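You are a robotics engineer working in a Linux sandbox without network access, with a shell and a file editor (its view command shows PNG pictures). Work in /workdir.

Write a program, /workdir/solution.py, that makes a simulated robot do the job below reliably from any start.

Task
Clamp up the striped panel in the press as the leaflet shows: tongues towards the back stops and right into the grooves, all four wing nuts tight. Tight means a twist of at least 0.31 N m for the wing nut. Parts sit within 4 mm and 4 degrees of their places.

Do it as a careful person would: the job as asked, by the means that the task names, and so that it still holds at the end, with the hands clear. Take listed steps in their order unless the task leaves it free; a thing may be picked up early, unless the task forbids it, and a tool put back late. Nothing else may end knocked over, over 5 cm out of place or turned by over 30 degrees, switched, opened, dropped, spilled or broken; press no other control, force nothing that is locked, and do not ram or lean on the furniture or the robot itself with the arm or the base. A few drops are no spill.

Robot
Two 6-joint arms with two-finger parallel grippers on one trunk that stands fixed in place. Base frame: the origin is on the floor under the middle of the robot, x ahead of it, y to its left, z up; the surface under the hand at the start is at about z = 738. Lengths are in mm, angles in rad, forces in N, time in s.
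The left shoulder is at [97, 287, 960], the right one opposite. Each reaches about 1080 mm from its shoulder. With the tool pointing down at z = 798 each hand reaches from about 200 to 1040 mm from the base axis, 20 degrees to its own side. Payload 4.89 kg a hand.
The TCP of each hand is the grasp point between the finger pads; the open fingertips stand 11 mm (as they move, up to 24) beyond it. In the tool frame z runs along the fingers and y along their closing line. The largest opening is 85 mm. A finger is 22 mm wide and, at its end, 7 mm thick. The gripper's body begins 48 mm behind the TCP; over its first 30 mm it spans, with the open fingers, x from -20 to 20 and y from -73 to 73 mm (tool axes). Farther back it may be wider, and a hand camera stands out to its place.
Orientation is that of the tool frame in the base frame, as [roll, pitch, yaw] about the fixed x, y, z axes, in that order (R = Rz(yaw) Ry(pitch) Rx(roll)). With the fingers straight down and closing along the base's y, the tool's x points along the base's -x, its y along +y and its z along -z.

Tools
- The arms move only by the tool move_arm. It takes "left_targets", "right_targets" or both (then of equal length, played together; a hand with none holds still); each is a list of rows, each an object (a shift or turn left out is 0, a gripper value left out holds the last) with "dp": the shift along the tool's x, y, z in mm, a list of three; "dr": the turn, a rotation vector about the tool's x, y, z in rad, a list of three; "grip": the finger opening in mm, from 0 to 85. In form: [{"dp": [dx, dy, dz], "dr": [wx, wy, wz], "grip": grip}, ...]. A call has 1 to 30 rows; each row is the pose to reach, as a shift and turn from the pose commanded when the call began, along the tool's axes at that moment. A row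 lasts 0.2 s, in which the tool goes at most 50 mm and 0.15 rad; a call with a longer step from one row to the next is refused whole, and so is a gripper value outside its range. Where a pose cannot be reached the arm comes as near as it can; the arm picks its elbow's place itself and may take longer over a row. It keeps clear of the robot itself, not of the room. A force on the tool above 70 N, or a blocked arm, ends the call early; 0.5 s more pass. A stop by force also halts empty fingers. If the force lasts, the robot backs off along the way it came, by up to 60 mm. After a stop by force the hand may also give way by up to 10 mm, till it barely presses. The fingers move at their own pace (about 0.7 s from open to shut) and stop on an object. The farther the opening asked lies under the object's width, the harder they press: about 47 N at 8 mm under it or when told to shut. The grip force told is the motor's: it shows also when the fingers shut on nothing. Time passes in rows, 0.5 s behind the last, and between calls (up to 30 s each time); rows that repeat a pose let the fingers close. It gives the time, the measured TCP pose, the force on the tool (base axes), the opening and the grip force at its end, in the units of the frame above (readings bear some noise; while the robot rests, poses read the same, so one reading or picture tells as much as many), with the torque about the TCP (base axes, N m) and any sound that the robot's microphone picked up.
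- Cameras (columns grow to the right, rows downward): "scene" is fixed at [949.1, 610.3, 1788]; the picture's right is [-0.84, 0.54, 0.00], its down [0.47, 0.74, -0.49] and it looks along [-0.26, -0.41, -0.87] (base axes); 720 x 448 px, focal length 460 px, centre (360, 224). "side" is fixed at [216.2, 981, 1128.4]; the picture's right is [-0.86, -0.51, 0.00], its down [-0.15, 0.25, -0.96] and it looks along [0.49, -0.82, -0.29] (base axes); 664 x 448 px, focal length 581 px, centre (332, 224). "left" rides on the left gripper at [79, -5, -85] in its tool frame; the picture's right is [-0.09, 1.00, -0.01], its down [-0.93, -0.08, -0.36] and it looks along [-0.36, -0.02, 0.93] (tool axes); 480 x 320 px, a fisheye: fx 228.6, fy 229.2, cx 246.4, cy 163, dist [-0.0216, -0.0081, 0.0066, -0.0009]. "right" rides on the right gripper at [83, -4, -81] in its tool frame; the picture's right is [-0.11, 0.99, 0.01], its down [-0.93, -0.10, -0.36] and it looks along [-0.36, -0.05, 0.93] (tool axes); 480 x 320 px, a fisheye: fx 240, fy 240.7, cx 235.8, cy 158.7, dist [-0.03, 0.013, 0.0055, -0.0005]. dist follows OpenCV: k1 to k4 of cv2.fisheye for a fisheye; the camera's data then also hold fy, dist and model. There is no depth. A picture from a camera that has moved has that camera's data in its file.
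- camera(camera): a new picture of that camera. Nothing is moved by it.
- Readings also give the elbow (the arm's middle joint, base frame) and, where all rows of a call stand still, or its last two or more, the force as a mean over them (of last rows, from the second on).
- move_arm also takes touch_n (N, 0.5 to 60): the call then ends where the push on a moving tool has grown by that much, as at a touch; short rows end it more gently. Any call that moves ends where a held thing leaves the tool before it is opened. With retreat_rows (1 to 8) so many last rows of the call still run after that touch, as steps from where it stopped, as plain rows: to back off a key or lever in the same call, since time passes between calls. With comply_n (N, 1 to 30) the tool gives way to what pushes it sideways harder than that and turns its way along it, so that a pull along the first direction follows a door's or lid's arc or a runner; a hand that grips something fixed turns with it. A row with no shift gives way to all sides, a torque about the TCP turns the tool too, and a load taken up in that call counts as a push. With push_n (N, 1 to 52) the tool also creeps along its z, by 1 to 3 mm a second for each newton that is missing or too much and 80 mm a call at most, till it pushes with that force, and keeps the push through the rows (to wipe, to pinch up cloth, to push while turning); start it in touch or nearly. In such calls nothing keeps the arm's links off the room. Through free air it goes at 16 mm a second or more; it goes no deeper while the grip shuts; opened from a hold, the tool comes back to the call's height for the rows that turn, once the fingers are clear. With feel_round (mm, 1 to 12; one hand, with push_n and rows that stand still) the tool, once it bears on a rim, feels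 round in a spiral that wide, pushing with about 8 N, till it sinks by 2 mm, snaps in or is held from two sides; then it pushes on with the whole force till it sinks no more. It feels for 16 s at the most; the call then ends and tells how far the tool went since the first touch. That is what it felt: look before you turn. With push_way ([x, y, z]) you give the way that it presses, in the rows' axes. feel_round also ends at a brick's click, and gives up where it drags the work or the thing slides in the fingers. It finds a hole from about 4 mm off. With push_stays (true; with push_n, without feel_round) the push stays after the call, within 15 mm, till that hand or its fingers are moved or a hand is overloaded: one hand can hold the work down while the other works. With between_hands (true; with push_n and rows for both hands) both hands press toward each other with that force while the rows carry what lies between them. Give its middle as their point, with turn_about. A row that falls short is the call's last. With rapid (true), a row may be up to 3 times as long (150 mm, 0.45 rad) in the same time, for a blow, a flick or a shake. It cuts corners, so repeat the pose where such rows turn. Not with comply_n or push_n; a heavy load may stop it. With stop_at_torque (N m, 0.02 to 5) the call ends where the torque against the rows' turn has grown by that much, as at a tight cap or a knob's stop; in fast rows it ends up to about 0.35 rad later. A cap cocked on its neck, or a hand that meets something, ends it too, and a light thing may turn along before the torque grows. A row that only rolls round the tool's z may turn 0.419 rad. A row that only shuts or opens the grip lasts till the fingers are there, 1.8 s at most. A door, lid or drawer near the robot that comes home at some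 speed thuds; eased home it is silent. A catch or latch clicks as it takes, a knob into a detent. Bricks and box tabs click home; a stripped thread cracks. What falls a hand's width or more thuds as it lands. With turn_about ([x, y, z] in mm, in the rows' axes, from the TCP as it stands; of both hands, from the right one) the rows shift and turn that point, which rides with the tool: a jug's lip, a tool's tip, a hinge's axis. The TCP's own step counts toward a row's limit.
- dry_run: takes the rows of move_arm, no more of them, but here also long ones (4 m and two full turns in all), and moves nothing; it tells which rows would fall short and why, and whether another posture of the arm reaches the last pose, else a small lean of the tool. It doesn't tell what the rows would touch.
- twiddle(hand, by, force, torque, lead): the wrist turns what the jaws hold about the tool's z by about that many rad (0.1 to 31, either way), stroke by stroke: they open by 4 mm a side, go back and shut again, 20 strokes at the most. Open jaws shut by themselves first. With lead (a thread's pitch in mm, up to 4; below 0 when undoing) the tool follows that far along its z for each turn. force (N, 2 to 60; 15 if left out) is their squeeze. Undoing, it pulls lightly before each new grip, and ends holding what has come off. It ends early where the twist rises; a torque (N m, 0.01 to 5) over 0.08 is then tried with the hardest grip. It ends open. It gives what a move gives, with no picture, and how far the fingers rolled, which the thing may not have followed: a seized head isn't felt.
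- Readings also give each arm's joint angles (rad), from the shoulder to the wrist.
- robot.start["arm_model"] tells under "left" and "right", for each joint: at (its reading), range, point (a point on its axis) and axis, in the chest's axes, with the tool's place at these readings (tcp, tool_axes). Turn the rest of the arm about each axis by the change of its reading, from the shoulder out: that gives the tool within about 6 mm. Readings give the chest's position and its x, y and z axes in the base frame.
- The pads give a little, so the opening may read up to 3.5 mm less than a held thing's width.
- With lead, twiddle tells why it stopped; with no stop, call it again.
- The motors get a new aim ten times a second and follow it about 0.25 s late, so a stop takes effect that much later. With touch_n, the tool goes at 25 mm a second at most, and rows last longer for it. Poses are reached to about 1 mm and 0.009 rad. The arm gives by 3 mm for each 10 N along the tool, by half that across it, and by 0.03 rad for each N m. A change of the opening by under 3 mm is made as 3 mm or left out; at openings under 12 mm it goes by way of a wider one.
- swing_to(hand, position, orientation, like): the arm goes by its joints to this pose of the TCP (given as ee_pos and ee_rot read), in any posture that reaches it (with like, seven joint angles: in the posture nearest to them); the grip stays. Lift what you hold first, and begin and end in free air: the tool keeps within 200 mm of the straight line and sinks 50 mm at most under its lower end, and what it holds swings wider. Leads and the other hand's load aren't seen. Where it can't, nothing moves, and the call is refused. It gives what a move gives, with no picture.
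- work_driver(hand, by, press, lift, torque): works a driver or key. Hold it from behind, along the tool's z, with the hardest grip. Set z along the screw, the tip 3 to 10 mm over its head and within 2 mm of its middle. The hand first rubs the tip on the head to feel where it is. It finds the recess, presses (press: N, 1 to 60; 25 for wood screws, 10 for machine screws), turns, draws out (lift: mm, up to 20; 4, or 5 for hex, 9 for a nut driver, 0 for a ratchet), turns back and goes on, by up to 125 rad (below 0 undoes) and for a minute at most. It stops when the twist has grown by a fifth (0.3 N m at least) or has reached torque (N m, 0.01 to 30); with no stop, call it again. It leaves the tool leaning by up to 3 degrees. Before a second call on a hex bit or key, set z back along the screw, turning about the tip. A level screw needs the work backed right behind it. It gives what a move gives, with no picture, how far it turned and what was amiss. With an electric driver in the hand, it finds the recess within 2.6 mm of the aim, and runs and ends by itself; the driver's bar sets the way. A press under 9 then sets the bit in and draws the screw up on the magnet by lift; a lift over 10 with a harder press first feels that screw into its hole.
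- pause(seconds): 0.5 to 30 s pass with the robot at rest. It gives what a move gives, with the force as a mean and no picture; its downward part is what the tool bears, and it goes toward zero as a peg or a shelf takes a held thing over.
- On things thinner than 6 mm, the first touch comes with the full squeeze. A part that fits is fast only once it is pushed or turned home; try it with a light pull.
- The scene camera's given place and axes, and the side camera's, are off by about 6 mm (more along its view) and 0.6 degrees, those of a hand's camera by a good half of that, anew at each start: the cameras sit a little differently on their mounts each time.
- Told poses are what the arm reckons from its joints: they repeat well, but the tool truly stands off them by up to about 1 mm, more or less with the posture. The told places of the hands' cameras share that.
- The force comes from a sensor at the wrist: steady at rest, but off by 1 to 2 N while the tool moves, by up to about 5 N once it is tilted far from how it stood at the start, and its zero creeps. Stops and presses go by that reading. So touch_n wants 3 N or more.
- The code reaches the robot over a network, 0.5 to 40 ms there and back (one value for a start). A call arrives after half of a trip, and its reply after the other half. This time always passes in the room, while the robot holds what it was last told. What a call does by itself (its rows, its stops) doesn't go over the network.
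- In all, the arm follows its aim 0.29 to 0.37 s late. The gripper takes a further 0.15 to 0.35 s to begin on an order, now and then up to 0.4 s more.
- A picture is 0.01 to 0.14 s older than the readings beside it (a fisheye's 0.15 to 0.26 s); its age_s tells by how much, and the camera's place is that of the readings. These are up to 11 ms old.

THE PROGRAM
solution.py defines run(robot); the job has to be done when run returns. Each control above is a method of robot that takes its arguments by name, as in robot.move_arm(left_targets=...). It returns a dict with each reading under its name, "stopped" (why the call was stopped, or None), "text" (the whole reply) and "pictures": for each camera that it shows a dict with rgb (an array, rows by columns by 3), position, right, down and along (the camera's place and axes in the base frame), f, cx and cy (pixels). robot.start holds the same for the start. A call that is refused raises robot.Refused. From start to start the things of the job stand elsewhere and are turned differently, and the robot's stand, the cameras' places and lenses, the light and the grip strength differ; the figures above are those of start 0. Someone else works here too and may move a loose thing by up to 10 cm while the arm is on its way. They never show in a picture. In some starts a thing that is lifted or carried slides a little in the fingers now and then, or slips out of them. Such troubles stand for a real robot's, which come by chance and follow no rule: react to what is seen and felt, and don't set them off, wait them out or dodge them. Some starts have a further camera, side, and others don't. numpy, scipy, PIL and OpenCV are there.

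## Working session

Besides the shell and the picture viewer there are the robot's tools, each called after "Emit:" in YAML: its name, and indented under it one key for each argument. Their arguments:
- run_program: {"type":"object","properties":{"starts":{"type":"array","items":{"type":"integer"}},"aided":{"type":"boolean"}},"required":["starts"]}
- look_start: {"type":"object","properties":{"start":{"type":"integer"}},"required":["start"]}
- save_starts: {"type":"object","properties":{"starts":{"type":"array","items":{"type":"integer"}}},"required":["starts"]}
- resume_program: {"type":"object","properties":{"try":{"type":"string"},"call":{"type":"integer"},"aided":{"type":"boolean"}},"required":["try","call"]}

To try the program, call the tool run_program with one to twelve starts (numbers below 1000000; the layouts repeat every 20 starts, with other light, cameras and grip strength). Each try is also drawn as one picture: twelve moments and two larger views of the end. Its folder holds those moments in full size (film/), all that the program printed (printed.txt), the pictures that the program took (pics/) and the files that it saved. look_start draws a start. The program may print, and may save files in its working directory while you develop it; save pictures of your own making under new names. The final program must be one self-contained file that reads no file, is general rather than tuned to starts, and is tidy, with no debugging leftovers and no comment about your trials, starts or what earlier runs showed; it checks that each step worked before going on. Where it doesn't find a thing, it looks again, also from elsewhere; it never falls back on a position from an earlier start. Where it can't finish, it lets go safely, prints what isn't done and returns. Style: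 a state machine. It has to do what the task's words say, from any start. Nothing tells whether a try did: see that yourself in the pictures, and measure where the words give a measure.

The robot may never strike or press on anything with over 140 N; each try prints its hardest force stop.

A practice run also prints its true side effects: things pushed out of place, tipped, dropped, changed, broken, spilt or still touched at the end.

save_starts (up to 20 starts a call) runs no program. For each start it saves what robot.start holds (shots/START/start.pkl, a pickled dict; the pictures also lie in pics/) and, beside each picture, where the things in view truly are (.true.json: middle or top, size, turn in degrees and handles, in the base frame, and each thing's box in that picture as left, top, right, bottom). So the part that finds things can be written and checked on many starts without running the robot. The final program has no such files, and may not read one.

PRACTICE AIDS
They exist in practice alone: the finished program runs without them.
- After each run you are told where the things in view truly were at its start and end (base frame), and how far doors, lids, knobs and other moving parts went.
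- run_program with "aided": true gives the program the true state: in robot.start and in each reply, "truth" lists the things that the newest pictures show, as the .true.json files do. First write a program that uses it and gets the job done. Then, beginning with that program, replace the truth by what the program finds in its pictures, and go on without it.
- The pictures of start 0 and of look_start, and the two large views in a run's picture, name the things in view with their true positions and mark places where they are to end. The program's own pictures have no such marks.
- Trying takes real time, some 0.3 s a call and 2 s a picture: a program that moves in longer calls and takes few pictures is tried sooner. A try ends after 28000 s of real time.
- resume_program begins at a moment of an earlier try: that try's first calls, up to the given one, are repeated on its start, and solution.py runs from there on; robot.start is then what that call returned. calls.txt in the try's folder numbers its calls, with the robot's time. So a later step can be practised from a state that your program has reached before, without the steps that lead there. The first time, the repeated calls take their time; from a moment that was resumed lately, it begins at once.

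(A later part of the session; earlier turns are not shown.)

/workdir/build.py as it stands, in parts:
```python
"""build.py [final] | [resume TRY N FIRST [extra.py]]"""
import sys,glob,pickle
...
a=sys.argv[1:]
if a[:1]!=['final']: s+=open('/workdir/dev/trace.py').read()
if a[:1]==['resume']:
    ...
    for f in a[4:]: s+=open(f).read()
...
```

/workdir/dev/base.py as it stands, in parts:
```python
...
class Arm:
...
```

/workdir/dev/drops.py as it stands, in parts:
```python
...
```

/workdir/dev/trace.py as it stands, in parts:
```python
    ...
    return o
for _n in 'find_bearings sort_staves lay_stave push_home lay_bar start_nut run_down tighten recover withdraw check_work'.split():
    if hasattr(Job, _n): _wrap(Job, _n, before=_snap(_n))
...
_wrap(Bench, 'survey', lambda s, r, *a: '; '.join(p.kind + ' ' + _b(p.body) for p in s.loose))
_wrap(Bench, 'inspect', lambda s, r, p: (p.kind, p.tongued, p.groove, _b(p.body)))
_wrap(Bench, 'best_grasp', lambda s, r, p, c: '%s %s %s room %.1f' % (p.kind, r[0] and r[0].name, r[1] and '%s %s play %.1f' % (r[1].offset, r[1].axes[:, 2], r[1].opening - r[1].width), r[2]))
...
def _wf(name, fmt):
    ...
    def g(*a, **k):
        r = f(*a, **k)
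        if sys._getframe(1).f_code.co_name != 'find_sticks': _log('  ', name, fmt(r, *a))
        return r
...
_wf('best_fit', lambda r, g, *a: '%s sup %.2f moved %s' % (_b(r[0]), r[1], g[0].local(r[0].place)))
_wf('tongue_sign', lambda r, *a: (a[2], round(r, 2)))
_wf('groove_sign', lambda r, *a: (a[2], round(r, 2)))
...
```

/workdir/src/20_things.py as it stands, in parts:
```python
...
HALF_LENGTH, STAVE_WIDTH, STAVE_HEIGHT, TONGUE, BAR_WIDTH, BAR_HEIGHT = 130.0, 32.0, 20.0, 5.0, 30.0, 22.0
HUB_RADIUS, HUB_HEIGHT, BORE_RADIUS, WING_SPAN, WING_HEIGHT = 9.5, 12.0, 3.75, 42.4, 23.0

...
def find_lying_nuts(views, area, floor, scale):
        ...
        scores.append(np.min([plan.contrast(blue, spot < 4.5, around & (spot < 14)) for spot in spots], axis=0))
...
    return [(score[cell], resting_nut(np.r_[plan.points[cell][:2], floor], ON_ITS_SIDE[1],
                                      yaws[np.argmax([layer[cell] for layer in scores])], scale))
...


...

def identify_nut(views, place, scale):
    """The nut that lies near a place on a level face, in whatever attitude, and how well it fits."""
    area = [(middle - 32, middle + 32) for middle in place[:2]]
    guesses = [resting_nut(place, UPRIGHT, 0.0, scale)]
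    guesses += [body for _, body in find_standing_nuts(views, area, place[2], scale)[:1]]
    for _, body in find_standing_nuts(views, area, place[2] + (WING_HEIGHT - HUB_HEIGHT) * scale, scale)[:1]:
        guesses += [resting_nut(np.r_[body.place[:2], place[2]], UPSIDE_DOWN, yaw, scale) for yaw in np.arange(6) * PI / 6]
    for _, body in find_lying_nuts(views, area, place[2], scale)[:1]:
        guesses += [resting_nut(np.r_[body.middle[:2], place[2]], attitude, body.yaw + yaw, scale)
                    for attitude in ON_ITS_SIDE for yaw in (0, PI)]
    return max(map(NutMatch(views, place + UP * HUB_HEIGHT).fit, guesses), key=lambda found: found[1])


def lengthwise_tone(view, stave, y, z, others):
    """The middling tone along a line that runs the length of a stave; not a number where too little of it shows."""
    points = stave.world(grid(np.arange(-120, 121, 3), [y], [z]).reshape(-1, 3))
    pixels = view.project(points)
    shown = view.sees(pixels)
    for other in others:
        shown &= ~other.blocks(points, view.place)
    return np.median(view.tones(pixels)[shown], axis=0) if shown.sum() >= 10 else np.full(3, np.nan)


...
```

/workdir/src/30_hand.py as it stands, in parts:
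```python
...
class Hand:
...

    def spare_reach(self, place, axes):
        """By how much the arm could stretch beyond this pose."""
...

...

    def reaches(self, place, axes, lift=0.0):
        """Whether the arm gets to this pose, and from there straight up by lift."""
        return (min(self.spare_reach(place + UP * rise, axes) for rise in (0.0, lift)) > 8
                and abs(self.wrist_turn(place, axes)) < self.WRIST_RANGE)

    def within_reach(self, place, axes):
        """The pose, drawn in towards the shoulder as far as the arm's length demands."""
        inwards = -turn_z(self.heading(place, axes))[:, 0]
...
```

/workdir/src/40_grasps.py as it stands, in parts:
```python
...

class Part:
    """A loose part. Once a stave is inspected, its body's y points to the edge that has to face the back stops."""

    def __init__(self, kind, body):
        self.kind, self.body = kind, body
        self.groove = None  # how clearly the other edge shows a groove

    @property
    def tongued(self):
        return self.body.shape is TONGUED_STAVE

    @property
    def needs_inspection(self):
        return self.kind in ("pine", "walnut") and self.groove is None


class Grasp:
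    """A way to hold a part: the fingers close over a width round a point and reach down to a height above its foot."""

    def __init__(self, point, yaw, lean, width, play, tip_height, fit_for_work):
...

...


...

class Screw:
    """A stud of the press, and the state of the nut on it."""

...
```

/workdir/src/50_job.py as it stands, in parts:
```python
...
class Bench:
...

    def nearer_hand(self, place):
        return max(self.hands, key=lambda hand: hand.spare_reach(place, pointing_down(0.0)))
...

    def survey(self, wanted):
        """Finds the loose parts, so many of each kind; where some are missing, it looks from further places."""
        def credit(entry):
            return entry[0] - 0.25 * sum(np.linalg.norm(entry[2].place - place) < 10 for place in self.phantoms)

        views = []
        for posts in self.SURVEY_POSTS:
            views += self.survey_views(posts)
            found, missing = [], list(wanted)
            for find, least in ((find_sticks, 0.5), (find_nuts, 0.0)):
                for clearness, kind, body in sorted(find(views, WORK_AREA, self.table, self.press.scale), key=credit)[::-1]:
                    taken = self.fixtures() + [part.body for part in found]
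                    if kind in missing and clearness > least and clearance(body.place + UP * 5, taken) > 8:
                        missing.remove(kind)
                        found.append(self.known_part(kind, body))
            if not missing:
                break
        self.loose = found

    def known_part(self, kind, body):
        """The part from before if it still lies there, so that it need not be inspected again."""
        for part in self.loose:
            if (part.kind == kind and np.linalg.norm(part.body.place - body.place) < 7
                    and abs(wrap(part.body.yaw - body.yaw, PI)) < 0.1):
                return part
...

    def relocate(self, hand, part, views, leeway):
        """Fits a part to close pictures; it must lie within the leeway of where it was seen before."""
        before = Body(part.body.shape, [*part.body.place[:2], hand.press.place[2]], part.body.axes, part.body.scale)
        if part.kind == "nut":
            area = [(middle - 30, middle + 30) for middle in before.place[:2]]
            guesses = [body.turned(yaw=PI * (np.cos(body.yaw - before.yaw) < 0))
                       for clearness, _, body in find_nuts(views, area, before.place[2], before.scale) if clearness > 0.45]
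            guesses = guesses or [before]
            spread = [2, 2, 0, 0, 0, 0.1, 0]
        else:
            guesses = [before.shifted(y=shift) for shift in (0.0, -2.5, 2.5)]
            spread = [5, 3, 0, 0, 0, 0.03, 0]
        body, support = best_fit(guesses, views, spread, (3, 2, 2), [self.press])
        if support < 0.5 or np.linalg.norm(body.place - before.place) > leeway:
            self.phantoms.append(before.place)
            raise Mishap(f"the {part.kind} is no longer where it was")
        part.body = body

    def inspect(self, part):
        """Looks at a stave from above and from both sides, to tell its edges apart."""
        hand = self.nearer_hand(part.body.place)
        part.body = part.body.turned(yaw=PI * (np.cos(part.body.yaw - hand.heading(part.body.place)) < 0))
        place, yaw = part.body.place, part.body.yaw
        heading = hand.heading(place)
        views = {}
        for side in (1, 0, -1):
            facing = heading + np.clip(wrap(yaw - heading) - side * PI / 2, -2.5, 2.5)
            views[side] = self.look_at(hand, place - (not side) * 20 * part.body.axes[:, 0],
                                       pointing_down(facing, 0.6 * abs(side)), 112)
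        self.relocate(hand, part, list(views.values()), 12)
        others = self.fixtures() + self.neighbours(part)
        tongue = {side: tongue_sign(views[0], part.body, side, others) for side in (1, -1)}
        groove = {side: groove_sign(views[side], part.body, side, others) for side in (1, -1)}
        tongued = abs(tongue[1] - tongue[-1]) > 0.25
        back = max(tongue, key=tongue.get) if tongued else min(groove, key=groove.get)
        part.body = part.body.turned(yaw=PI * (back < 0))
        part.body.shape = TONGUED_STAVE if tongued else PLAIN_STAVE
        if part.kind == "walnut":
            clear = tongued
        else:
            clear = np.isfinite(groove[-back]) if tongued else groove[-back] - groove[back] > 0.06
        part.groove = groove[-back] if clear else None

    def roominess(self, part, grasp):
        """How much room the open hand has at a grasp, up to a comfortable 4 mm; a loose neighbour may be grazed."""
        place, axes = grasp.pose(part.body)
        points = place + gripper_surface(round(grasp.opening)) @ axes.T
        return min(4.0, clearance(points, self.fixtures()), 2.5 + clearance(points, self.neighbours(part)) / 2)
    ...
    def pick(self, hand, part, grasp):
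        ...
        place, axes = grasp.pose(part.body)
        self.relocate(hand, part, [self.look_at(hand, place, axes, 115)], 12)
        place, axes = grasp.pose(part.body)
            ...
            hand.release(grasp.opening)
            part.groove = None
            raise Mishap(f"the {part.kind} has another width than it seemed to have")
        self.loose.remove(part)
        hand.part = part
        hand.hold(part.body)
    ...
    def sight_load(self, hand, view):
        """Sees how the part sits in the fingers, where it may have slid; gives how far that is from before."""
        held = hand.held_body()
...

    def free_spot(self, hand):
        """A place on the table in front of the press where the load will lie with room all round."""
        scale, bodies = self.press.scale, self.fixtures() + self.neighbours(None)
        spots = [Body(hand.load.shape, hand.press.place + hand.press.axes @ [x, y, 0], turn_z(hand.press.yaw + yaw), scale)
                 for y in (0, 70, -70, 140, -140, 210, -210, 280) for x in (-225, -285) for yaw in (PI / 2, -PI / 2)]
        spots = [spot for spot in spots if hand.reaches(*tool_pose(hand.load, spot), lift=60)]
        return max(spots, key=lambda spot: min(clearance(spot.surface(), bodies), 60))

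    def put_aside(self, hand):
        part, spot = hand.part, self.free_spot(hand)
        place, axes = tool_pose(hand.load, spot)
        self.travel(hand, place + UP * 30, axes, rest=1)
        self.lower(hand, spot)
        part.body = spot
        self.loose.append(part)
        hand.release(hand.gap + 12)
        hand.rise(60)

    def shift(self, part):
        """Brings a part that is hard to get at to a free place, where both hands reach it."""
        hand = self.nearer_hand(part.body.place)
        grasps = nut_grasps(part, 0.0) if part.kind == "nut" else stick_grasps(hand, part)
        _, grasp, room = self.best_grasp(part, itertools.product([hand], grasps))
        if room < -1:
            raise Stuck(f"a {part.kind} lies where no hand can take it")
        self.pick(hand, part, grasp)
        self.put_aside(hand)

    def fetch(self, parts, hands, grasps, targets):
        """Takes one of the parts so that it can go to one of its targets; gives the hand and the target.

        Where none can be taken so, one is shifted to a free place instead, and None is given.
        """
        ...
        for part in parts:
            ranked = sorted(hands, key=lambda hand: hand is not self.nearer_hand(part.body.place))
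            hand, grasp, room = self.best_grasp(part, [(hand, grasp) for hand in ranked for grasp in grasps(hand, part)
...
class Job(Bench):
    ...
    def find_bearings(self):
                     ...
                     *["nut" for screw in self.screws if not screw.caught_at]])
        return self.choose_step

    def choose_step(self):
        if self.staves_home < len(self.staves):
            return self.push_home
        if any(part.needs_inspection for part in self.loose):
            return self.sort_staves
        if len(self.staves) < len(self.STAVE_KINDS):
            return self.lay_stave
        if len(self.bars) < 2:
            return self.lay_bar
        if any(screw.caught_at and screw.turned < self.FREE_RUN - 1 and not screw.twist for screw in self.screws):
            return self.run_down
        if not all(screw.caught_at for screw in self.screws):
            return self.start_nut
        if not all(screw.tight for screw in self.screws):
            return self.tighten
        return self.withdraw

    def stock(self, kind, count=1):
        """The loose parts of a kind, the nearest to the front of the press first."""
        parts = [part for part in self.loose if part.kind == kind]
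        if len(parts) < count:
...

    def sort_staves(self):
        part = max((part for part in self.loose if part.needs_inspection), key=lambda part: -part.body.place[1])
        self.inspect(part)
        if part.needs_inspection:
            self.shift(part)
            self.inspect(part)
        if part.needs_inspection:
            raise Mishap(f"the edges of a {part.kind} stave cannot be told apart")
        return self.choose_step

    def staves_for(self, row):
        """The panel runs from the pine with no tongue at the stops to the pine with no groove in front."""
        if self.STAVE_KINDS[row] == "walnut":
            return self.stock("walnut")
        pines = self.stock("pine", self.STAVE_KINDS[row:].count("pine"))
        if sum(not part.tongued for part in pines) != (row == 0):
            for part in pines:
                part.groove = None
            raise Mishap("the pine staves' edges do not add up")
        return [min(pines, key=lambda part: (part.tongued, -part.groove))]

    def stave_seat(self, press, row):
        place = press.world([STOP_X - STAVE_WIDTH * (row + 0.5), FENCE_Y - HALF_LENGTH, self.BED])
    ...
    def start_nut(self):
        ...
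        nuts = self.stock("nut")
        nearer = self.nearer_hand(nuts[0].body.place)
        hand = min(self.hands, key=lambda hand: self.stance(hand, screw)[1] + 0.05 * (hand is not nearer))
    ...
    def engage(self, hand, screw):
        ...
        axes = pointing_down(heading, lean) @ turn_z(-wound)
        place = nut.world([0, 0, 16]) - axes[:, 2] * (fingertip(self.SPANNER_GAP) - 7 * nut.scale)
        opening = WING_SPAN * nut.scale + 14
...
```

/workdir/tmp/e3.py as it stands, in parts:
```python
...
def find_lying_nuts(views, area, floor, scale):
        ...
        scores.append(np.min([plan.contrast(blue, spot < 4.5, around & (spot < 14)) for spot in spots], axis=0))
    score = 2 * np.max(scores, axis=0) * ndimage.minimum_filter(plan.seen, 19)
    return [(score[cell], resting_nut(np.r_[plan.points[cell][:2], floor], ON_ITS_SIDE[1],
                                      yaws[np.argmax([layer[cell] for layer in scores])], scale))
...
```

View /workdir/tmp/plan_a.png

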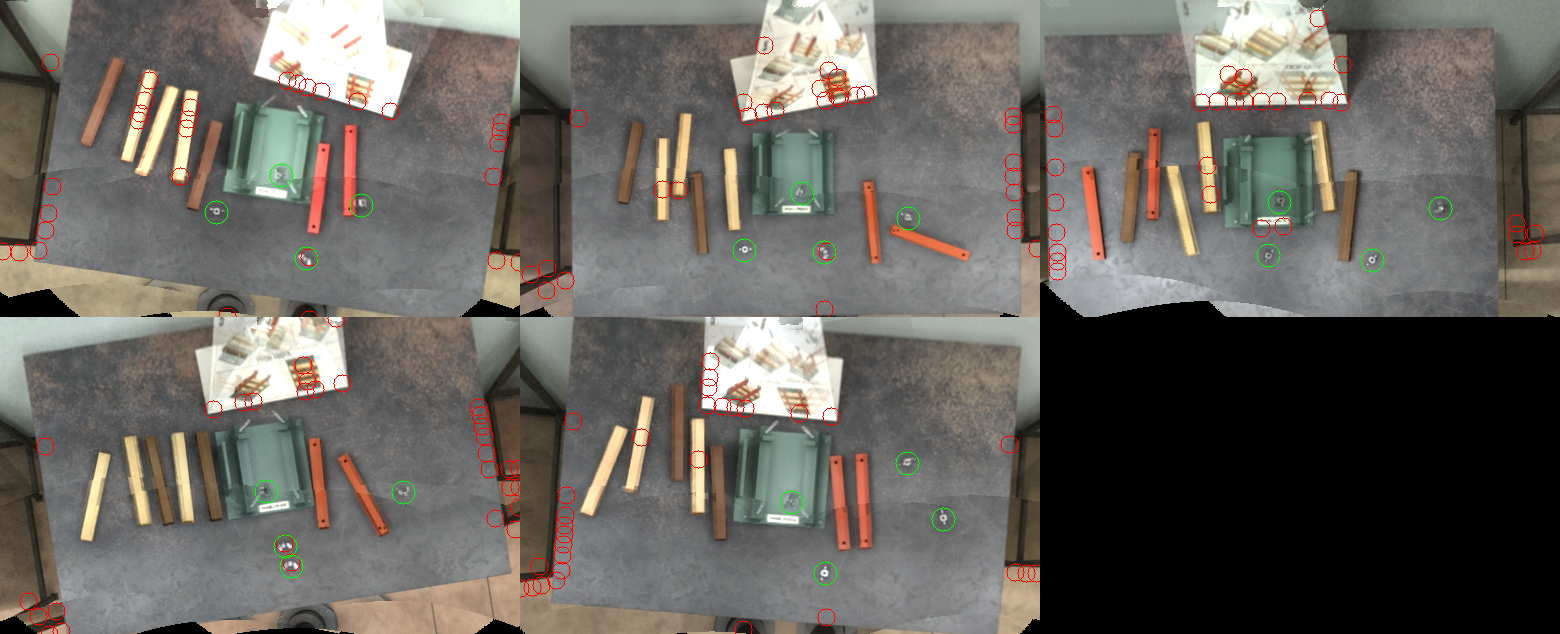

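```bash
cd /workdir/tmp && cat > e1.py <<'E'
from ed import *
sub(T,"""    score = 2 * np.max(scores, axis=0) * ndimage.minimum_filter(plan.seen, 19)
""","""    ring = abs(np.hypot(*offsets) - 28) < 2
    unrest = np.subtract(*(ndimage.percentile_filter(blue, share, footprint=ring) for share in (85, 15)))
    score = (2 * np.max(scores, axis=0) - 1.5 * unrest) * ndimage.minimum_filter(plan.seen, 19)
""")
E
python3 e1.py; cd ..; cat > tmp/n3.py <<'E'
import sys; sys.path.insert(0,'dev')
from drops import *
for run,J,first,sv,nuts in drops():
    sc=J.press.scale; tz=J.press.place[2]; t0=time.time()
    C=[(c,b,'s') for c,b in S.find_standing_nuts(sv,S.WORK_AREA,tz,sc)]+[(c,b,'l') for c,b in S.find_lying_nuts(sv,S.WORK_AREA,tz,sc)]
    t1=time.time()-t0
    C.sort(key=lambda e:-e[0]); taken=[J.press,J.leaflet]+[p.body for p in J.loose if p.kind!='nut']; o=[]
    for c,b,k in C:
        if S.clearance(b.middle,taken)>8 and len(o)<10:
            taken.append(b); tr=[t for t,_ in nuts if np.linalg.norm(b.middle-t['centre'])<15]
            bb,sh=S.identify_nut(sv,np.r_[b.middle[:2],tz],sc)
            o.append(f"{k}{c:.2f}/{sh:.2f}/{np.degrees(bb.tilt):.0f}"+(f"*{tr[0]['tilt']}" if tr else '@%d,%d'%tuple(J.press.local(b.place)[:2])))
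    print(run,'%.1fs %.1fs'%(t1,time.time()-t0),[t['tilt'] for t,_ in nuts],'\n   ',' '.join(o))
E
python3 tmp/n3.py
```

```text
019_start70 3.2s 4.0s [123, 0, 0, 180] 
    s0.84/0.73/0*0 l0.84/0.61/123*123 l0.77/0.24/0@-465,-157 s0.33/0.10/0@-454,-118
019_start71 3.2s 4.2s [0, 90, 0, 0] 
    l0.72/0.68/90*90 s0.58/0.66/0*0 s0.46/0.53/0*0 l0.23/0.19/0@-433,-63
019_start72 3.1s 4.6s [0, 0, 0, 90] 
    s1.10/0.49/0*0 s0.81/0.50/0*0 l0.29/0.63/0@63,357 s0.28/0.21/0@156,-723 l0.22/0.54/90*90 l0.19/0.62/90@392,218
019_start73 3.1s 4.3s [123, 90, 123, 90] 
    l1.38/0.73/123*123 l1.13/0.76/90*90 l0.76/0.22/123@-274,763 l0.58/0.61/90*90 l0.29/0.35/0@135,-49
019_start75 3.2s 4.4s [0, 0, 0, 0] 
    s0.83/0.64/0*0 s0.74/0.63/0*0 s0.64/0.59/0*0 l0.21/0.14/0@405,527
```

```bash
cd /workdir && cat > tmp/n4.py <<'E'
import sys,re; sys.path.insert(0,'dev')
from ds import *
R=[]
for f in sorted(glob.glob('runs/017_*')):
    run=f.split('/')[-1]; V=run_views(run); o=[]
    for l in open(f+'/trace.txt'):
        if 'STATE start_nut' in l:
            n=int(l.split()[0]); J=run_state(run,n); vs=[V[k] for k in sorted(V) if k>n][:3]
            if len(vs)<3 or vs[2].place[2]>J.press.place[2]+40: continue
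            h=J.left if vs[0].hand=='left' else J.right
            b=min((p.body for p in J.loose),key=lambda b:np.linalg.norm(b.place-vs[2].place)); b.place[2]=h.press.place[2]; r=[]
            for v in vs:
                area=[(m-30,m+30) for m in b.place[:2]]
                g=S.find_standing_nuts([v.v],area,b.place[2],b.scale); cl=g[0][0] if g else 0
                g=[x for c,x in g if c>.45] or [b]
                b,sup=S.best_fit(g,[v.v],[2,2,0,0,0,.1,0],(3,2,2),[J.press])
                sh=S.NutMatch([v.v],b.middle).share(b)
                e=S.Body(S.NUT,b.place+[*(v.axes[:2,0]*48),0],b.axes,b.scale); e,es=S.best_fit([e],[v.v],[2,2,0,0,0,.1,0],(3,2,2),[J.press])
                r+= [cl,sup,sh,es,S.NutMatch([v.v],e.middle).share(e)]
            R.append(r)
R=np.array(R); print(len(R))
for k in range(3): print('stage',k,'clear/sup/share/emptysup/emptyshare\n',np.percentile(R[:,5*k:5*k+5],[0,5,25,50,95,100],axis=0).T)
E
python3 tmp/n4.py
```

```text
44
stage 0 clear/sup/share/emptysup/emptyshare
 [[ 1.02  1.26  1.81  1.93  2.53  2.89]
 [ 0.82  0.86  0.96  0.98  1.    1.  ]
 [ 0.26  0.38  0.5   0.69  0.77  0.78]
 [ 0.    0.    0.12  0.2   0.38  0.44]
 [-0.05  0.    0.01  0.02  0.06  0.14]]
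stage 1 clear/sup/share/emptysup/emptyshare
 [[ 0.    0.49  1.6   2.03  2.63  2.96]
 [ 0.82  0.86  0.91  0.93  0.97  0.98]
 [ 0.34  0.37  0.54  0.67  0.78  0.8 ]
 [ 0.    0.    0.07  0.14  0.33  0.43]
 [-0.    0.    0.01  0.02  0.07  0.11]]
stage 2 clear/sup/share/emptysup/emptyshare
 [[ 0.    0.    1.64  2.18  2.82  2.91]
 [ 0.76  0.8   0.86  0.9   0.97  0.97]
 [ 0.27  0.34  0.49  0.62  0.76  0.81]
 [ 0.    0.    0.04  0.14  0.33  0.42]
 [-0.02 -0.    0.    0.01  0.07  0.08]]
```

```bash
cd /workdir/tmp && cat > e2.py <<'E'
from ed import *
# --- things
method(T,'identify_nut','''
def identify_nut(views, place, scale):
    """The nut that lies near a place on a level face, in whatever attitude, and how well it fits."""
    area = [(middle - 32, middle + 32) for middle in place[:2]]
    guesses = [resting_nut(place, UPRIGHT, 0.0, scale)]
    guesses += [body for _, body in find_standing_nuts(views, area, place[2], scale)[:1]]
    for _, body in find_standing_nuts(views, area, place[2] + (WING_HEIGHT - HUB_HEIGHT) * scale, scale)[:1]:
        guesses += [resting_nut(np.r_[body.place[:2], place[2]], UPSIDE_DOWN, yaw, scale) for yaw in np.arange(6) * PI / 6]
    for _, body in find_lying_nuts(views, area, place[2], scale)[:1]:
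        guesses += [resting_nut(np.r_[body.middle[:2], place[2]], attitude, body.yaw + yaw, scale)
                    for attitude in ON_ITS_SIDE for yaw in np.arange(6) * PI / 3]
    return max(map(NutMatch(views, place + UP * HUB_HEIGHT).fit, guesses), key=lambda found: found[1])


def find_nuts(views, area, floor, scale):
    """The nuts that lie at the height floor, as (clearness, kind, body)."""
    found = []
    for clearness, guess in find_standing_nuts(views, area, floor, scale) + find_lying_nuts(views, area, floor, scale):
        body, share = identify_nut(views, np.r_[guess.middle[:2], floor], scale)
        found.append((np.sqrt(clearness) * share, "nut", body))
    return found
''',indent='')
sub(T,"HUB_RADIUS, HUB_HEIGHT, BORE_RADIUS, WING_SPAN, WING_HEIGHT = 9.5, 12.0, 3.75, 42.4, 23.0","HUB_RADIUS, HUB_HEIGHT, BORE_RADIUS, WING_SPAN, WING_TIP_HEIGHT, WING_HEIGHT = 9.5, 12.0, 3.75, 42.4, 16.0, 23.0")
# --- hand
method(H,'spare_reach','''
    def wrist(self, place, axes):
        """How far the end of the forearm lies ahead of the shoulder and above it, for this pose."""
        ahead, across = turn_z(self.heading(place, axes)).T[:2]
        wrist = place - self.base - self.TOOL_LENGTH * axes[:, 2] - self.WRIST_OFFSET * unit(np.cross(axes[:, 2], across))
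        return wrist @ ahead, wrist[2]

    def spare_reach(self, place, axes):
        """By how much the arm could stretch beyond this pose."""
        return self.ARM_LENGTH - np.hypot(*self.wrist(place, axes))
''')
method(H,'reaches','''
    def reaches(self, place, axes, lift=0.0):
        """Whether the arm gets to this pose with its forearm well up, and from there straight up by lift."""
        return (min(self.spare_reach(place + UP * rise, axes) for rise in (0.0, lift)) > 8
                and abs(self.wrist_turn(place, axes)) < self.WRIST_RANGE
                and self.base[2] + self.wrist(place, axes)[1] > place[2] + 85)
''')
# --- grasps
s=open(G).read()
a=s.index('class Part:'); b=s.index('class Grasp:')
s=s[:a]+'''class Part:
    """A loose part. Once a stave is inspected, its body's y points to the edge that has to face the back stops."""

    def __init__(self, kind, body, level=0.0):
        self.kind, self.body = kind, body
        self.level = level  # how far above the table the face is on which it lies
        self.inspected = kind == "bar"
        self.groove = None  # how clearly a stave's other edge shows a groove

    @property
    def tongued(self):
        return self.body.shape is TONGUED_STAVE

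    @property
    def tipped(self):
        return self.body.tilt > 0.5


'''+s[b:]
open(G,'w').write(s)
sub(G,'''class Screw:''','''def righting_lean(load_axes):
    """The lean of the tool that brings a load, with these axes in the tool's, nearest to upright."""
    return max((-1.05, 0.45), key=lambda lean: (pointing_down(0.0, lean) @ load_axes)[2, 2])


def tipped_nut_grasps(part):
    """A tipped nut is held by its wing tips, at best with a lean from which the hand can swing it upright."""
    nut = part.body
    foot = np.r_[nut.world([0, 0, WING_TIP_HEIGHT])[:2], nut.world(NUT_CORNERS)[:, 2].min()]
    ground = Body(NUT, foot, turn_z(nut.yaw), nut.scale)
    for lean, yaw, play in itertools.product(np.arange(-0.45, 0.46, 0.15), (PI / 2, -PI / 2), (7.0, 4.0)):
        grasp = Grasp(turn_z(yaw)[:, 0] * 16 * lean + UP * 4, yaw, lean, WING_SPAN * nut.scale, play, 0.3, False)
        place, axes = grasp.pose(ground)
        grasp.offset, grasp.axes = (place - nut.place) @ nut.axes, nut.axes.T @ axes
        grasp.awkwardness = -4 * (pointing_down(0.0, righting_lean(grasp.axes.T)) @ grasp.axes.T)[2, 2] - play / 4
        yield grasp


class Screw:''')
# --- job
method(J,'survey','''
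    def survey(self, wanted):
        """Finds the loose parts, so many of each kind; where some are missing, it looks from further places."""
        def credit(entry):
            return entry[0] * 0.7 ** sum(np.linalg.norm(entry[2].middle - place) < 12 for place in self.phantoms)

        views = []
        for posts in self.SURVEY_POSTS:
            views += self.survey_views(posts)
            found, missing = [], list(wanted)
            for find, least in ((find_sticks, 0.4), (find_nuts, 0.22)):
                for entry in sorted(find(views, WORK_AREA, self.table, self.press.scale), key=credit, reverse=True):
                    _, kind, body = entry
                    taken = self.fixtures() + [part.body for part in found]
                    if kind in missing and credit(entry) > least and clearance(body.middle, taken) > 7:
                        missing.remove(kind)
                        found.append(self.known_part(kind, body))
            if not missing:
                break
        self.loose = found
''')
sub(J,"and abs(wrap(part.body.yaw - body.yaw, PI)) < 0.1):","and abs(wrap(part.body.yaw - body.yaw, PI)) + abs(part.body.tilt - body.tilt) < 0.1):")
method(J,'relocate','''
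    def relocate(self, hand, part, views, leeway):
        """Fits a part to close pictures; it must lie within the leeway of where it was seen before."""
        before, floor = part.body, hand.press.place[2] + part.level
        if part.tipped:
            body, share = NutMatch(views, before.middle).fit(before)
            there = share > 0.2
        elif part.kind == "nut":
            area = [(middle - 30, middle + 30) for middle in before.place[:2]]
            guesses = [body.turned(yaw=PI * (np.cos(body.yaw - before.yaw) < 0))
                       for clearness, body in find_standing_nuts(views, area, floor, before.scale) if clearness > 0.45]
            guesses = guesses or [before.shifted(z=floor - before.place[2])]
            body, support = best_fit(guesses, views, [2, 2, 0, 0, 0, 0.1, 0], (3, 2, 2), [self.press])
            there = support > 0.5 and NutMatch(views, body.middle).share(body) > 0.15
        else:
            guesses = [before.shifted(y=shift, z=floor - before.place[2]) for shift in (0.0, -2.5, 2.5)]
            body, support = best_fit(guesses, views, [5, 3, 0, 0, 0, 0.03, 0], (3, 2, 2), [self.press])
            there = support > 0.5
        if not there or np.linalg.norm(body.place - before.place) > leeway:
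            self.miss(part)
        part.body = body

    def miss(self, part):
        self.phantoms.append(part.body.middle)
        self.loose.remove(part)
        raise Mishap(f"the {part.kind} is not where it was seen")

    def inspect_nut(self, part):
        """Looks at a nut from three sides, to tell how it lies."""
        place = part.body.middle
        hand = self.nearer_hand(place)
        views = []
        for yaw, back, height in ((1.6, 0, 115), (0.0, 60, 130), (-1.6, 0, 115)):
            axes = pointing_down(hand.heading(place) + yaw)
            views.append(self.look_at(hand, place - back * axes[:, 0], axes, part.level + height))
        body, share = identify_nut(views, np.r_[place[:2], hand.press.place[2] + part.level], part.body.scale)
        if share < 0.25:
            self.miss(part)
        part.body, part.inspected = body, True
''')
sub(J,"    def inspect(self, part):","    def inspect_stave(self, part):")
sub(J,'''        if part.kind == "walnut":
            clear = tongued
        else:
            clear = np.isfinite(groove[-back]) if tongued else groove[-back] - groove[back] > 0.06
        part.groove = groove[-back] if clear else None
''','''        part.groove = groove[-back]
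        if part.kind == "walnut":
            part.inspected = tongued
        else:
            part.inspected = np.isfinite(part.groove) if tongued else part.groove - groove[back] > 0.06
''')
sub(J,"self.relocate(hand, part, [self.look_at(hand, place, axes, 115)], 12)","self.relocate(hand, part, [self.look_at(hand, place, axes, part.level + 115)], 12)")
sub(J,'''            part.groove = None
            raise Mishap(f"the {part.kind} has another width''','''            self.loose.remove(part)
            raise Mishap(f"the {part.kind} has another width''')
sub(J,'"""Sees how the part sits in the fingers, where it may have slid; gives how far that is from before."""','"""Sees how the part sits in the fingers, where it may have slid."""')
method(J,'free_spot','''
    def free_spot(self, hand):
        """A place on the table in front of the press where the load can be laid with room all round."""
        spots, bodies = [], self.fixtures() + self.neighbours(None)
        for y, x, yaw in itertools.product((0, 70, -70, 140, -140, 210, -210, 280), (-225, -285), (PI / 2, -PI / 2)):
            spot = Body(hand.load.shape, hand.press.place + hand.press.axes @ [x, y, 0], turn_z(hand.press.yaw + yaw), hand.load.scale)
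            if hand.part.tipped:
                spot.axes = pointing_down(spot.yaw, righting_lean(hand.load.axes)) @ hand.load.axes
                spot.place[2] += spot.place[2] - spot.world(NUT_CORNERS)[:, 2].min()
            place, axes = tool_pose(hand.load, spot)
            if hand.reaches(place, axes, lift=60):
                spots.append((min(clearance(place + hand.outside(hand.gap) @ axes.T, bodies), 60), spot))
        if not spots:
            raise Stuck(f"there is no place to lay the {hand.part.kind} down")
        return max(spots, key=lambda entry: entry[0])[1]
''')
method(J,'put_aside','''
    def put_aside(self, hand):
        """Lays the load at a free place; a tipped nut is swung as far upright as the hand can lean."""
        part, spot = hand.part, self.free_spot(hand)
        place, axes = tool_pose(hand.load, spot)
        self.travel(hand, place + UP * 30, axes, rest=1)
        self.lower(hand, spot)
        part.body, part.level, part.inspected = spot, 0.0, part.inspected and not part.tipped
        self.loose.append(part)
        hand.release(hand.gap + 20)
        hand.rise(60)
''')
method(J,'shift','''
    def shift(self, part):
        """Brings a part that is tipped or hard to get at to a free place, where both hands reach it."""
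        def grasps(hand):
            if part.kind != "nut":
                return stick_grasps(hand, part)
            return tipped_nut_grasps(part) if part.tipped else nut_grasps(part, 0.0)

        hand, grasp, room = self.best_grasp(part, [(hand, grasp) for hand in self.hands_for(part.body.place) for grasp in grasps(hand)])
        if room < -1:
            raise Stuck(f"a {part.kind} lies where no hand can take it")
        self.pick(hand, part, grasp)
        self.put_aside(hand)
''')
method(J,'nearer_hand','''
    def hands_for(self, place):
        """Both hands, the one that gets to a place more easily first."""
        return sorted(self.hands, key=lambda hand: -hand.spare_reach(place, pointing_down(0.0)))
''')
sub(J,"hand = self.nearer_hand(place)","hand = self.hands_for(place)[0]")
sub(J,"hand = self.nearer_hand(part.body.place)","hand = self.hands_for(part.body.place)[0]")
sub(J,"ranked = sorted(hands, key=lambda hand: hand is not self.nearer_hand(part.body.place))","ranked = [hand for hand in self.hands_for(part.body.place) if hand in hands]")
sub(J,"nearer = self.nearer_hand(nuts[0].body.place)","nearer = self.hands_for(nuts[0].body.place)[0]")
method(J,'choose_step','''
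    def choose_step(self):
        if self.staves_home < len(self.staves):
            return self.push_home
        if any(not part.inspected for part in self.loose if part.kind != "nut"):
            return self.sort_staves
        if len(self.staves) < len(self.STAVE_KINDS):
            return self.lay_stave
        if len(self.bars) < 2:
            return self.lay_bar
        if any(screw.caught_at and screw.turned < self.FREE_RUN - 1 and not screw.twist for screw in self.screws):
            return self.run_down
        if any(part.tipped or not part.inspected for part in self.loose):
            return self.sort_nuts
        if not all(screw.caught_at for screw in self.screws):
            return self.start_nut
        if not all(screw.tight for screw in self.screws):
            return self.tighten
        return self.withdraw
''')
method(J,'sort_staves','''
    def sort_staves(self):
        """Tells the edges of the next stave apart, at a free place if its neighbours hide them."""
        part = min((part for part in self.loose if part.kind != "nut" and not part.inspected), key=lambda part: part.body.place[1])
        self.inspect_stave(part)
        if not part.inspected:
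            self.shift(part)
            self.inspect_stave(part)
        if not part.inspected:
            raise Mishap(f"the edges of a {part.kind} stave cannot be told apart")
        return self.choose_step

    def sort_nuts(self):
        """Sees how the next nut lies, and stands it up if it is tipped."""
        part = min((part for part in self.loose if part.tipped or not part.inspected), key=lambda part: part.body.place[1])
        for _ in range(5):
            self.inspect_nut(part)
            if not part.tipped:
                return self.choose_step
            self.shift(part)
        raise Mishap("a nut keeps falling over")
''')
sub(J,'''                part.groove = None
            raise Mishap("the pine''','''                part.inspected = False
            raise Mishap("the pine''')
sub(J,"nut.world([0, 0, 16])","nut.world([0, 0, WING_TIP_HEIGHT])")
D='/workdir/dev/trace.py'
sub(D,"_wrap(Bench, 'inspect', lambda s, r, p: (p.kind, p.tongued, p.groove, _b(p.body)))","_wrap(Bench, 'inspect_stave', lambda s, r, p: (p.kind, p.tongued, p.inspected, p.groove, _b(p.body)))")
sub(D,"'find_bearings sort_staves ","'find_bearings sort_staves sort_nuts ")
sub(D,"if sys._getframe(1).f_code.co_name != 'find_sticks'","if sys._getframe(1).f_code.co_name not in ('find_sticks', 'find_nuts')")
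sub(D,"_wf('tongue_sign'","_wf('identify_nut', lambda r, *a: '%s tilt %.0f share %.2f' % (_b(r[0]), np.degrees(r[0].tilt), r[1]))\n_wf('tongue_sign'")
E
python3 e2.py; cd ..; cat > tmp/n5.py <<'E'
import sys; sys.path.insert(0,'dev')
from drops import *
def show(run,J,sv,truth):
    sc=J.press.scale; tz=J.press.place[2]; t0=time.time()
    C=sorted(S.find_nuts(sv,S.WORK_AREA,tz,sc),key=lambda e:-e[0]); t1=time.time()-t0
    taken=[J.press,J.leaflet]+[p.body for p in J.loose if p.kind!='nut']; o=[]
    for c,_,b in C:
        if S.clearance(b.middle,taken)>7 and len(o)<7:
            taken.append(b); tr=[t for t in truth if np.linalg.norm(b.middle-t[0])<15]
            o.append(f"{c:.2f}/{np.degrees(b.tilt):.0f}"+(f"*{tr[0][1]}" if tr else '@%d,%d'%tuple(J.press.local(b.place)[:2])))
    print(run,'%.0fs'%t1,len(C),' '.join(o))
for run,J,first,sv,nuts in drops():
    for v in sv: v.hide(J.leaflet.corners)
    show(run,J,sv,[(t['centre'],t['tilt']) for t,_ in nuts])
for f in sorted(glob.glob('runs/017_*')):
    run=f.split('/')[-1]; V=run_views(run); n=sorted(V)[21]; J=run_state(run,n+1); sv=[V[n].v for n in sorted(V)[14:22]]
    for v in sv: v.hide(J.leaflet.corners)
    show(run,J,sv,[(p.body.middle,0) for p in J.loose if p.kind=='nut'])
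E
python3 tmp/n5.py
```

```text
019_start70 7s 10 0.67/0*0 0.56/123*123 0.21/0@-459,-160 0.05/0@-466,-106
019_start71 8s 9 0.58/90*90 0.51/0*0 0.36/0*0 0.09/0@-439,-61
019_start72 10s 13 0.51/0*0 0.45/0*0 0.28/90*90 0.11/0@158,-746
019_start73 7s 7 0.86/123*123 0.81/90*90 0.47/90*90 0.24/90@143,-54 0.19/123@-287,734
019_start75 9s 10 0.59/0*0 0.54/0*0 0.47/0*0 0.05/0@382,543
017_start60 12s 14 0.66/0*0 0.65/0*0 0.61/0*0 0.58/0*0 0.40/90@-344,674
017_start61 10s 10 0.73/0*0 0.66/0*0 0.62/0*0 0.60/0*0 0.23/90@128,73 0.21/180@170,-692
017_start62 13s 22 0.63/0*0 0.62/0*0 0.48/0*0 0.46/0*0 0.22/90@147,70 0.21/180@192,-158 0.16/0@-96,224
017_start63 9s 12 0.52/0*0 0.46/0*0 0.44/0*0 0.43/0*0 0.24/90@-317,740 0.19/123@-316,780 0.12/0@-414,190
017_start64 10s 11 0.50/0*0 0.48/0*0 0.43/0*0 0.40/0*0 0.29/123@381,35 0.18/90@-463,282 0.11/0@-521,-91
017_start65 9s 12 0.72/0*0 0.65/0*0 0.57/0*0 0.52/0*0 0.25/123@-393,-215
017_start66 6s 7 0.46/0*0 0.43/0*0 0.38/0*0 0.26/0*0
017_start67 12s 16 0.54/0*0 0.48/0*0 0.47/0*0 0.38/90@-320,656 0.37/0*0 0.20/180@60,647 0.16/0@-246,655
017_start68 8s 11 0.69/0*0 0.62/0*0 0.61/0*0 0.53/0*0 0.17/180@155,-705 0.13/0@-447,-167 0.11/180@-30,-756
017_start69 9s 11 0.54/0*0 0.51/90@-341,687 0.51/0*0 0.41/0*0 0.37/0*0 0.16/90@-320,825
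```

```bash
cd /workdir && cat > tmp/n6.py <<'E'
import sys; sys.path.insert(0,'dev')
from drops import *
ims=[]
for run,p in (('017_start60',(-344,674)),('017_start67',(-320,656)),('017_start69',(-341,687)),('017_start65',(-393,-215)),('017_start64',(381,35)),('017_start61',(128,73)),('017_start66',None)):
    V=run_views(run); n=sorted(V)[21]; J=run_state(run,n+1); sv=[V[n].v for n in sorted(V)[14:22]]
    for v in sv: v.hide(J.leaflet.corners)
    c=J.press.world([*p,0]) if p else [q.body.place for q in J.loose if q.kind=='nut'][-1]
    pl=S.Plan(sv,[(m-100,m+100) for m in c[:2].round()],c[2]+10,1.0)
    t=pl.tones; g=t[...,0]; im=np.stack([g+t[...,1],g,g-t[...,2]],-1); im=(np.clip(np.exp(im)*110,0,255)*pl.seen[...,None]).astype(np.uint8)
    r=np.hypot(*(np.indices(g.shape)-100)); print(run,np.median(t[abs(r-28)<2],0),np.median(t[abs(r-45)<2],0))
    ims.append(im[::-1,::-1])
from PIL import Image
Image.fromarray(np.hstack(ims)).save('tmp/plan_b.png')
E
python3 tmp/n6.py; cat tmp/tr.py | head -20
```

```text
017_start60 [0.44 0.11 0.22] [0.23 0.08 0.19]
017_start67 [0. 0. 0.] [0. 0. 0.]
017_start69 [0.32 0.09 0.16] [0.26 0.09 0.15]
017_start65 [ 0.09 -0.01 -0.  ] [ 0.11 -0.    0.  ]
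017_start64 [ 0.96 -0.09  0.01] [ 1.   -0.09  0.  ]
017_start61 [-0.16 -0.12  0.08] [-0.14 -0.13  0.08]
017_start66 [-0.17  0.06  0.05] [-0.12  0.06  0.07]
import json,glob
def things(s):
    out={}
    for f in glob.glob(f'/workdir/shots/{s}/pics/*.true.json'):
        for t in json.load(open(f))['things']:
            out[(t['name'],tuple(t['centre']))]=t
    return sorted(out.values(),key=lambda t:t['centre'][1])
if __name__=='__main__':
  ab={'grooved pine stave':'G','walnut stave':'W','middle pine stave':'M','tongued pine stave':'T','red clamp bar':'B','wing nut':'n'}
  for s in range(20):
    T=things(s)
    print(s,' '.join(f"{ab.get(t['name'],t['name'])}({t['centre'][0]:.0f},{t['centre'][1]:.0f},{t['yaw']:.0f}{',T%d'%t['tilt'] if t['tilt'] else ''})" for t in T))
    print('    ',{ab.get(t['name']):[int(v) for v in t['size']] for t in T},T[0]['foot_top_z'][0])
```

View /workdir/tmp/plan_b.png

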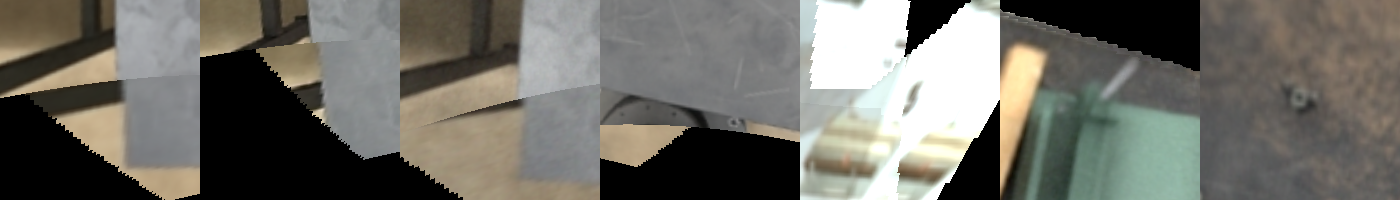

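```bash
cd /workdir && cat > tmp/n7.py <<'E'
import sys; sys.path.insert(0,'dev'); sys.path.insert(0,'tmp')
from ds import *
from tr import things
P={}
for (s,h),(pl,yaw,sc,m,tz) in C.items(): P[s%20]=(pl,yaw)
for f in sorted(glob.glob('runs/01[79]_*')):
    run=f.split('/')[-1]; J=run_state(run,999); P[int(run.split('start')[1])%20]=(J.press.place,J.press.yaw)
for s in sorted(P):
    pl,yaw=P[s]; print(s,pl[:2].round(),round(np.degrees(yaw)),[tuple(((np.array(t['centre'])-pl)@S.turn_z(yaw))[:2].astype(int).tolist()) for t in things(s) if t['name']=='wing nut'])
E
python3 tmp/n7.py
```

```text
0 [691.   4.] 1 [(94, -546), (-130, -437), (33, -249), (164, -248)]
1 [788. -11.] -11 [(-6, -448), (-154, -412), (-64, -381), (135, -328)]
2 [719.  74.] -2 [(92, -429), (-26, -375), (50, -340), (-80, -311)]
3 [675. -92.] -5 [(-164, -418), (10, -389), (130, -340), (162, -213)]
4 [785.  19.] 14 [(-180, -451), (108, -342), (195, -303), (-183, -199)]
5 [759. -40.] -13 [(-38, -380), (-157, -355), (-196, -329), (-49, -263)]
6 [769. -43.] 9 [(-225, -464), (217, -426), (-59, -350), (135, -303)]
7 [688. -16.] 5 [(-58, -495), (-140, -370), (-55, -359), (178, -376)]
8 [731.  38.] -3 [(-76, -412), (-209, -385), (50, -269), (-92, -255)]
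9 [663. -43.] -4 [(-137, -442), (-113, -400), (30, -350), (249, -232)]
10 [735. -32.] -8 [(-116, -486), (101, -429), (48, -328), (-30, -317)]
11 [677. -29.] 1 [(30, -388), (116, -343), (57, -301), (89, -239)]
12 [652. 102.] 1 [(-98, -410), (-34, -393), (-150, -330), (-74, -318)]
13 [742.  -6.] 9 [(-29, -493), (-46, -429), (27, -381), (77, -268)]
14 [726. -20.] -11 [(-216, -444), (-160, -419), (-259, -335), (-200, -256)]
15 [711.   1.] -5 [(20, -367), (174, -326), (-132, -331), (57, -299)]
16 [774. -39.] -14 [(86, -435), (-92, -386), (-7, -321), (161, -214)]
17 [702.  71.] 9 [(123, -380), (-15, -301), (-94, -274), (102, -270)]
18 [702.  97.] -6 [(-22, -392), (17, -323), (199, -272), (-33, -241)]
```

```bash
cd /workdir/tmp && cat > e3.py <<'E'
from ed import *
method(J,'survey','''
    def survey(self, wanted):
        """Finds the loose parts, so many of each kind; where some are missing, it looks from further places."""
        views = []
        for posts, least in zip(self.SURVEY_POSTS, (0.3, 0.1)):
            views += self.survey_views(posts)
            found, missing = [], list(wanted)
            for find, needed in ((find_sticks, least + 0.2), (find_nuts, least)):
                sightings = [(clearness * self.credit(body), kind, body)
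                             for clearness, kind, body in find(views, WORK_AREA, self.table, self.press.scale)]
                for clearness, kind, body in sorted(sightings, key=lambda entry: -entry[0]):
                    taken = self.fixtures() + [part.body for part in found]
                    if kind in missing and clearness > needed and clearance(body.middle, taken) > 7:
                        missing.remove(kind)
                        found.append(self.known_part(kind, body))
            if not missing:
                break
        self.loose = found

    def credit(self, body):
        """A sighting counts for less far out from the press, and where a close look has shown nothing."""
        letdowns = sum(np.linalg.norm(body.middle - place) < 12 for place in self.phantoms)
        return ramp(np.linalg.norm(body.place - self.press.place), 760, 600) * 0.7 ** letdowns
''')
sub(T,"ndimage.minimum_filter(plan.seen, 19)","ndimage.minimum_filter(plan.seen, 23)")
sub(J,'''    def survey(self, wanted):''','''    def survey(self, wanted):''')
E
python3 e3.py; cd ..; python3 build.py; python3 -m pyflakes solution.py 2>/dev/null | head
```

```text
(no output)
```

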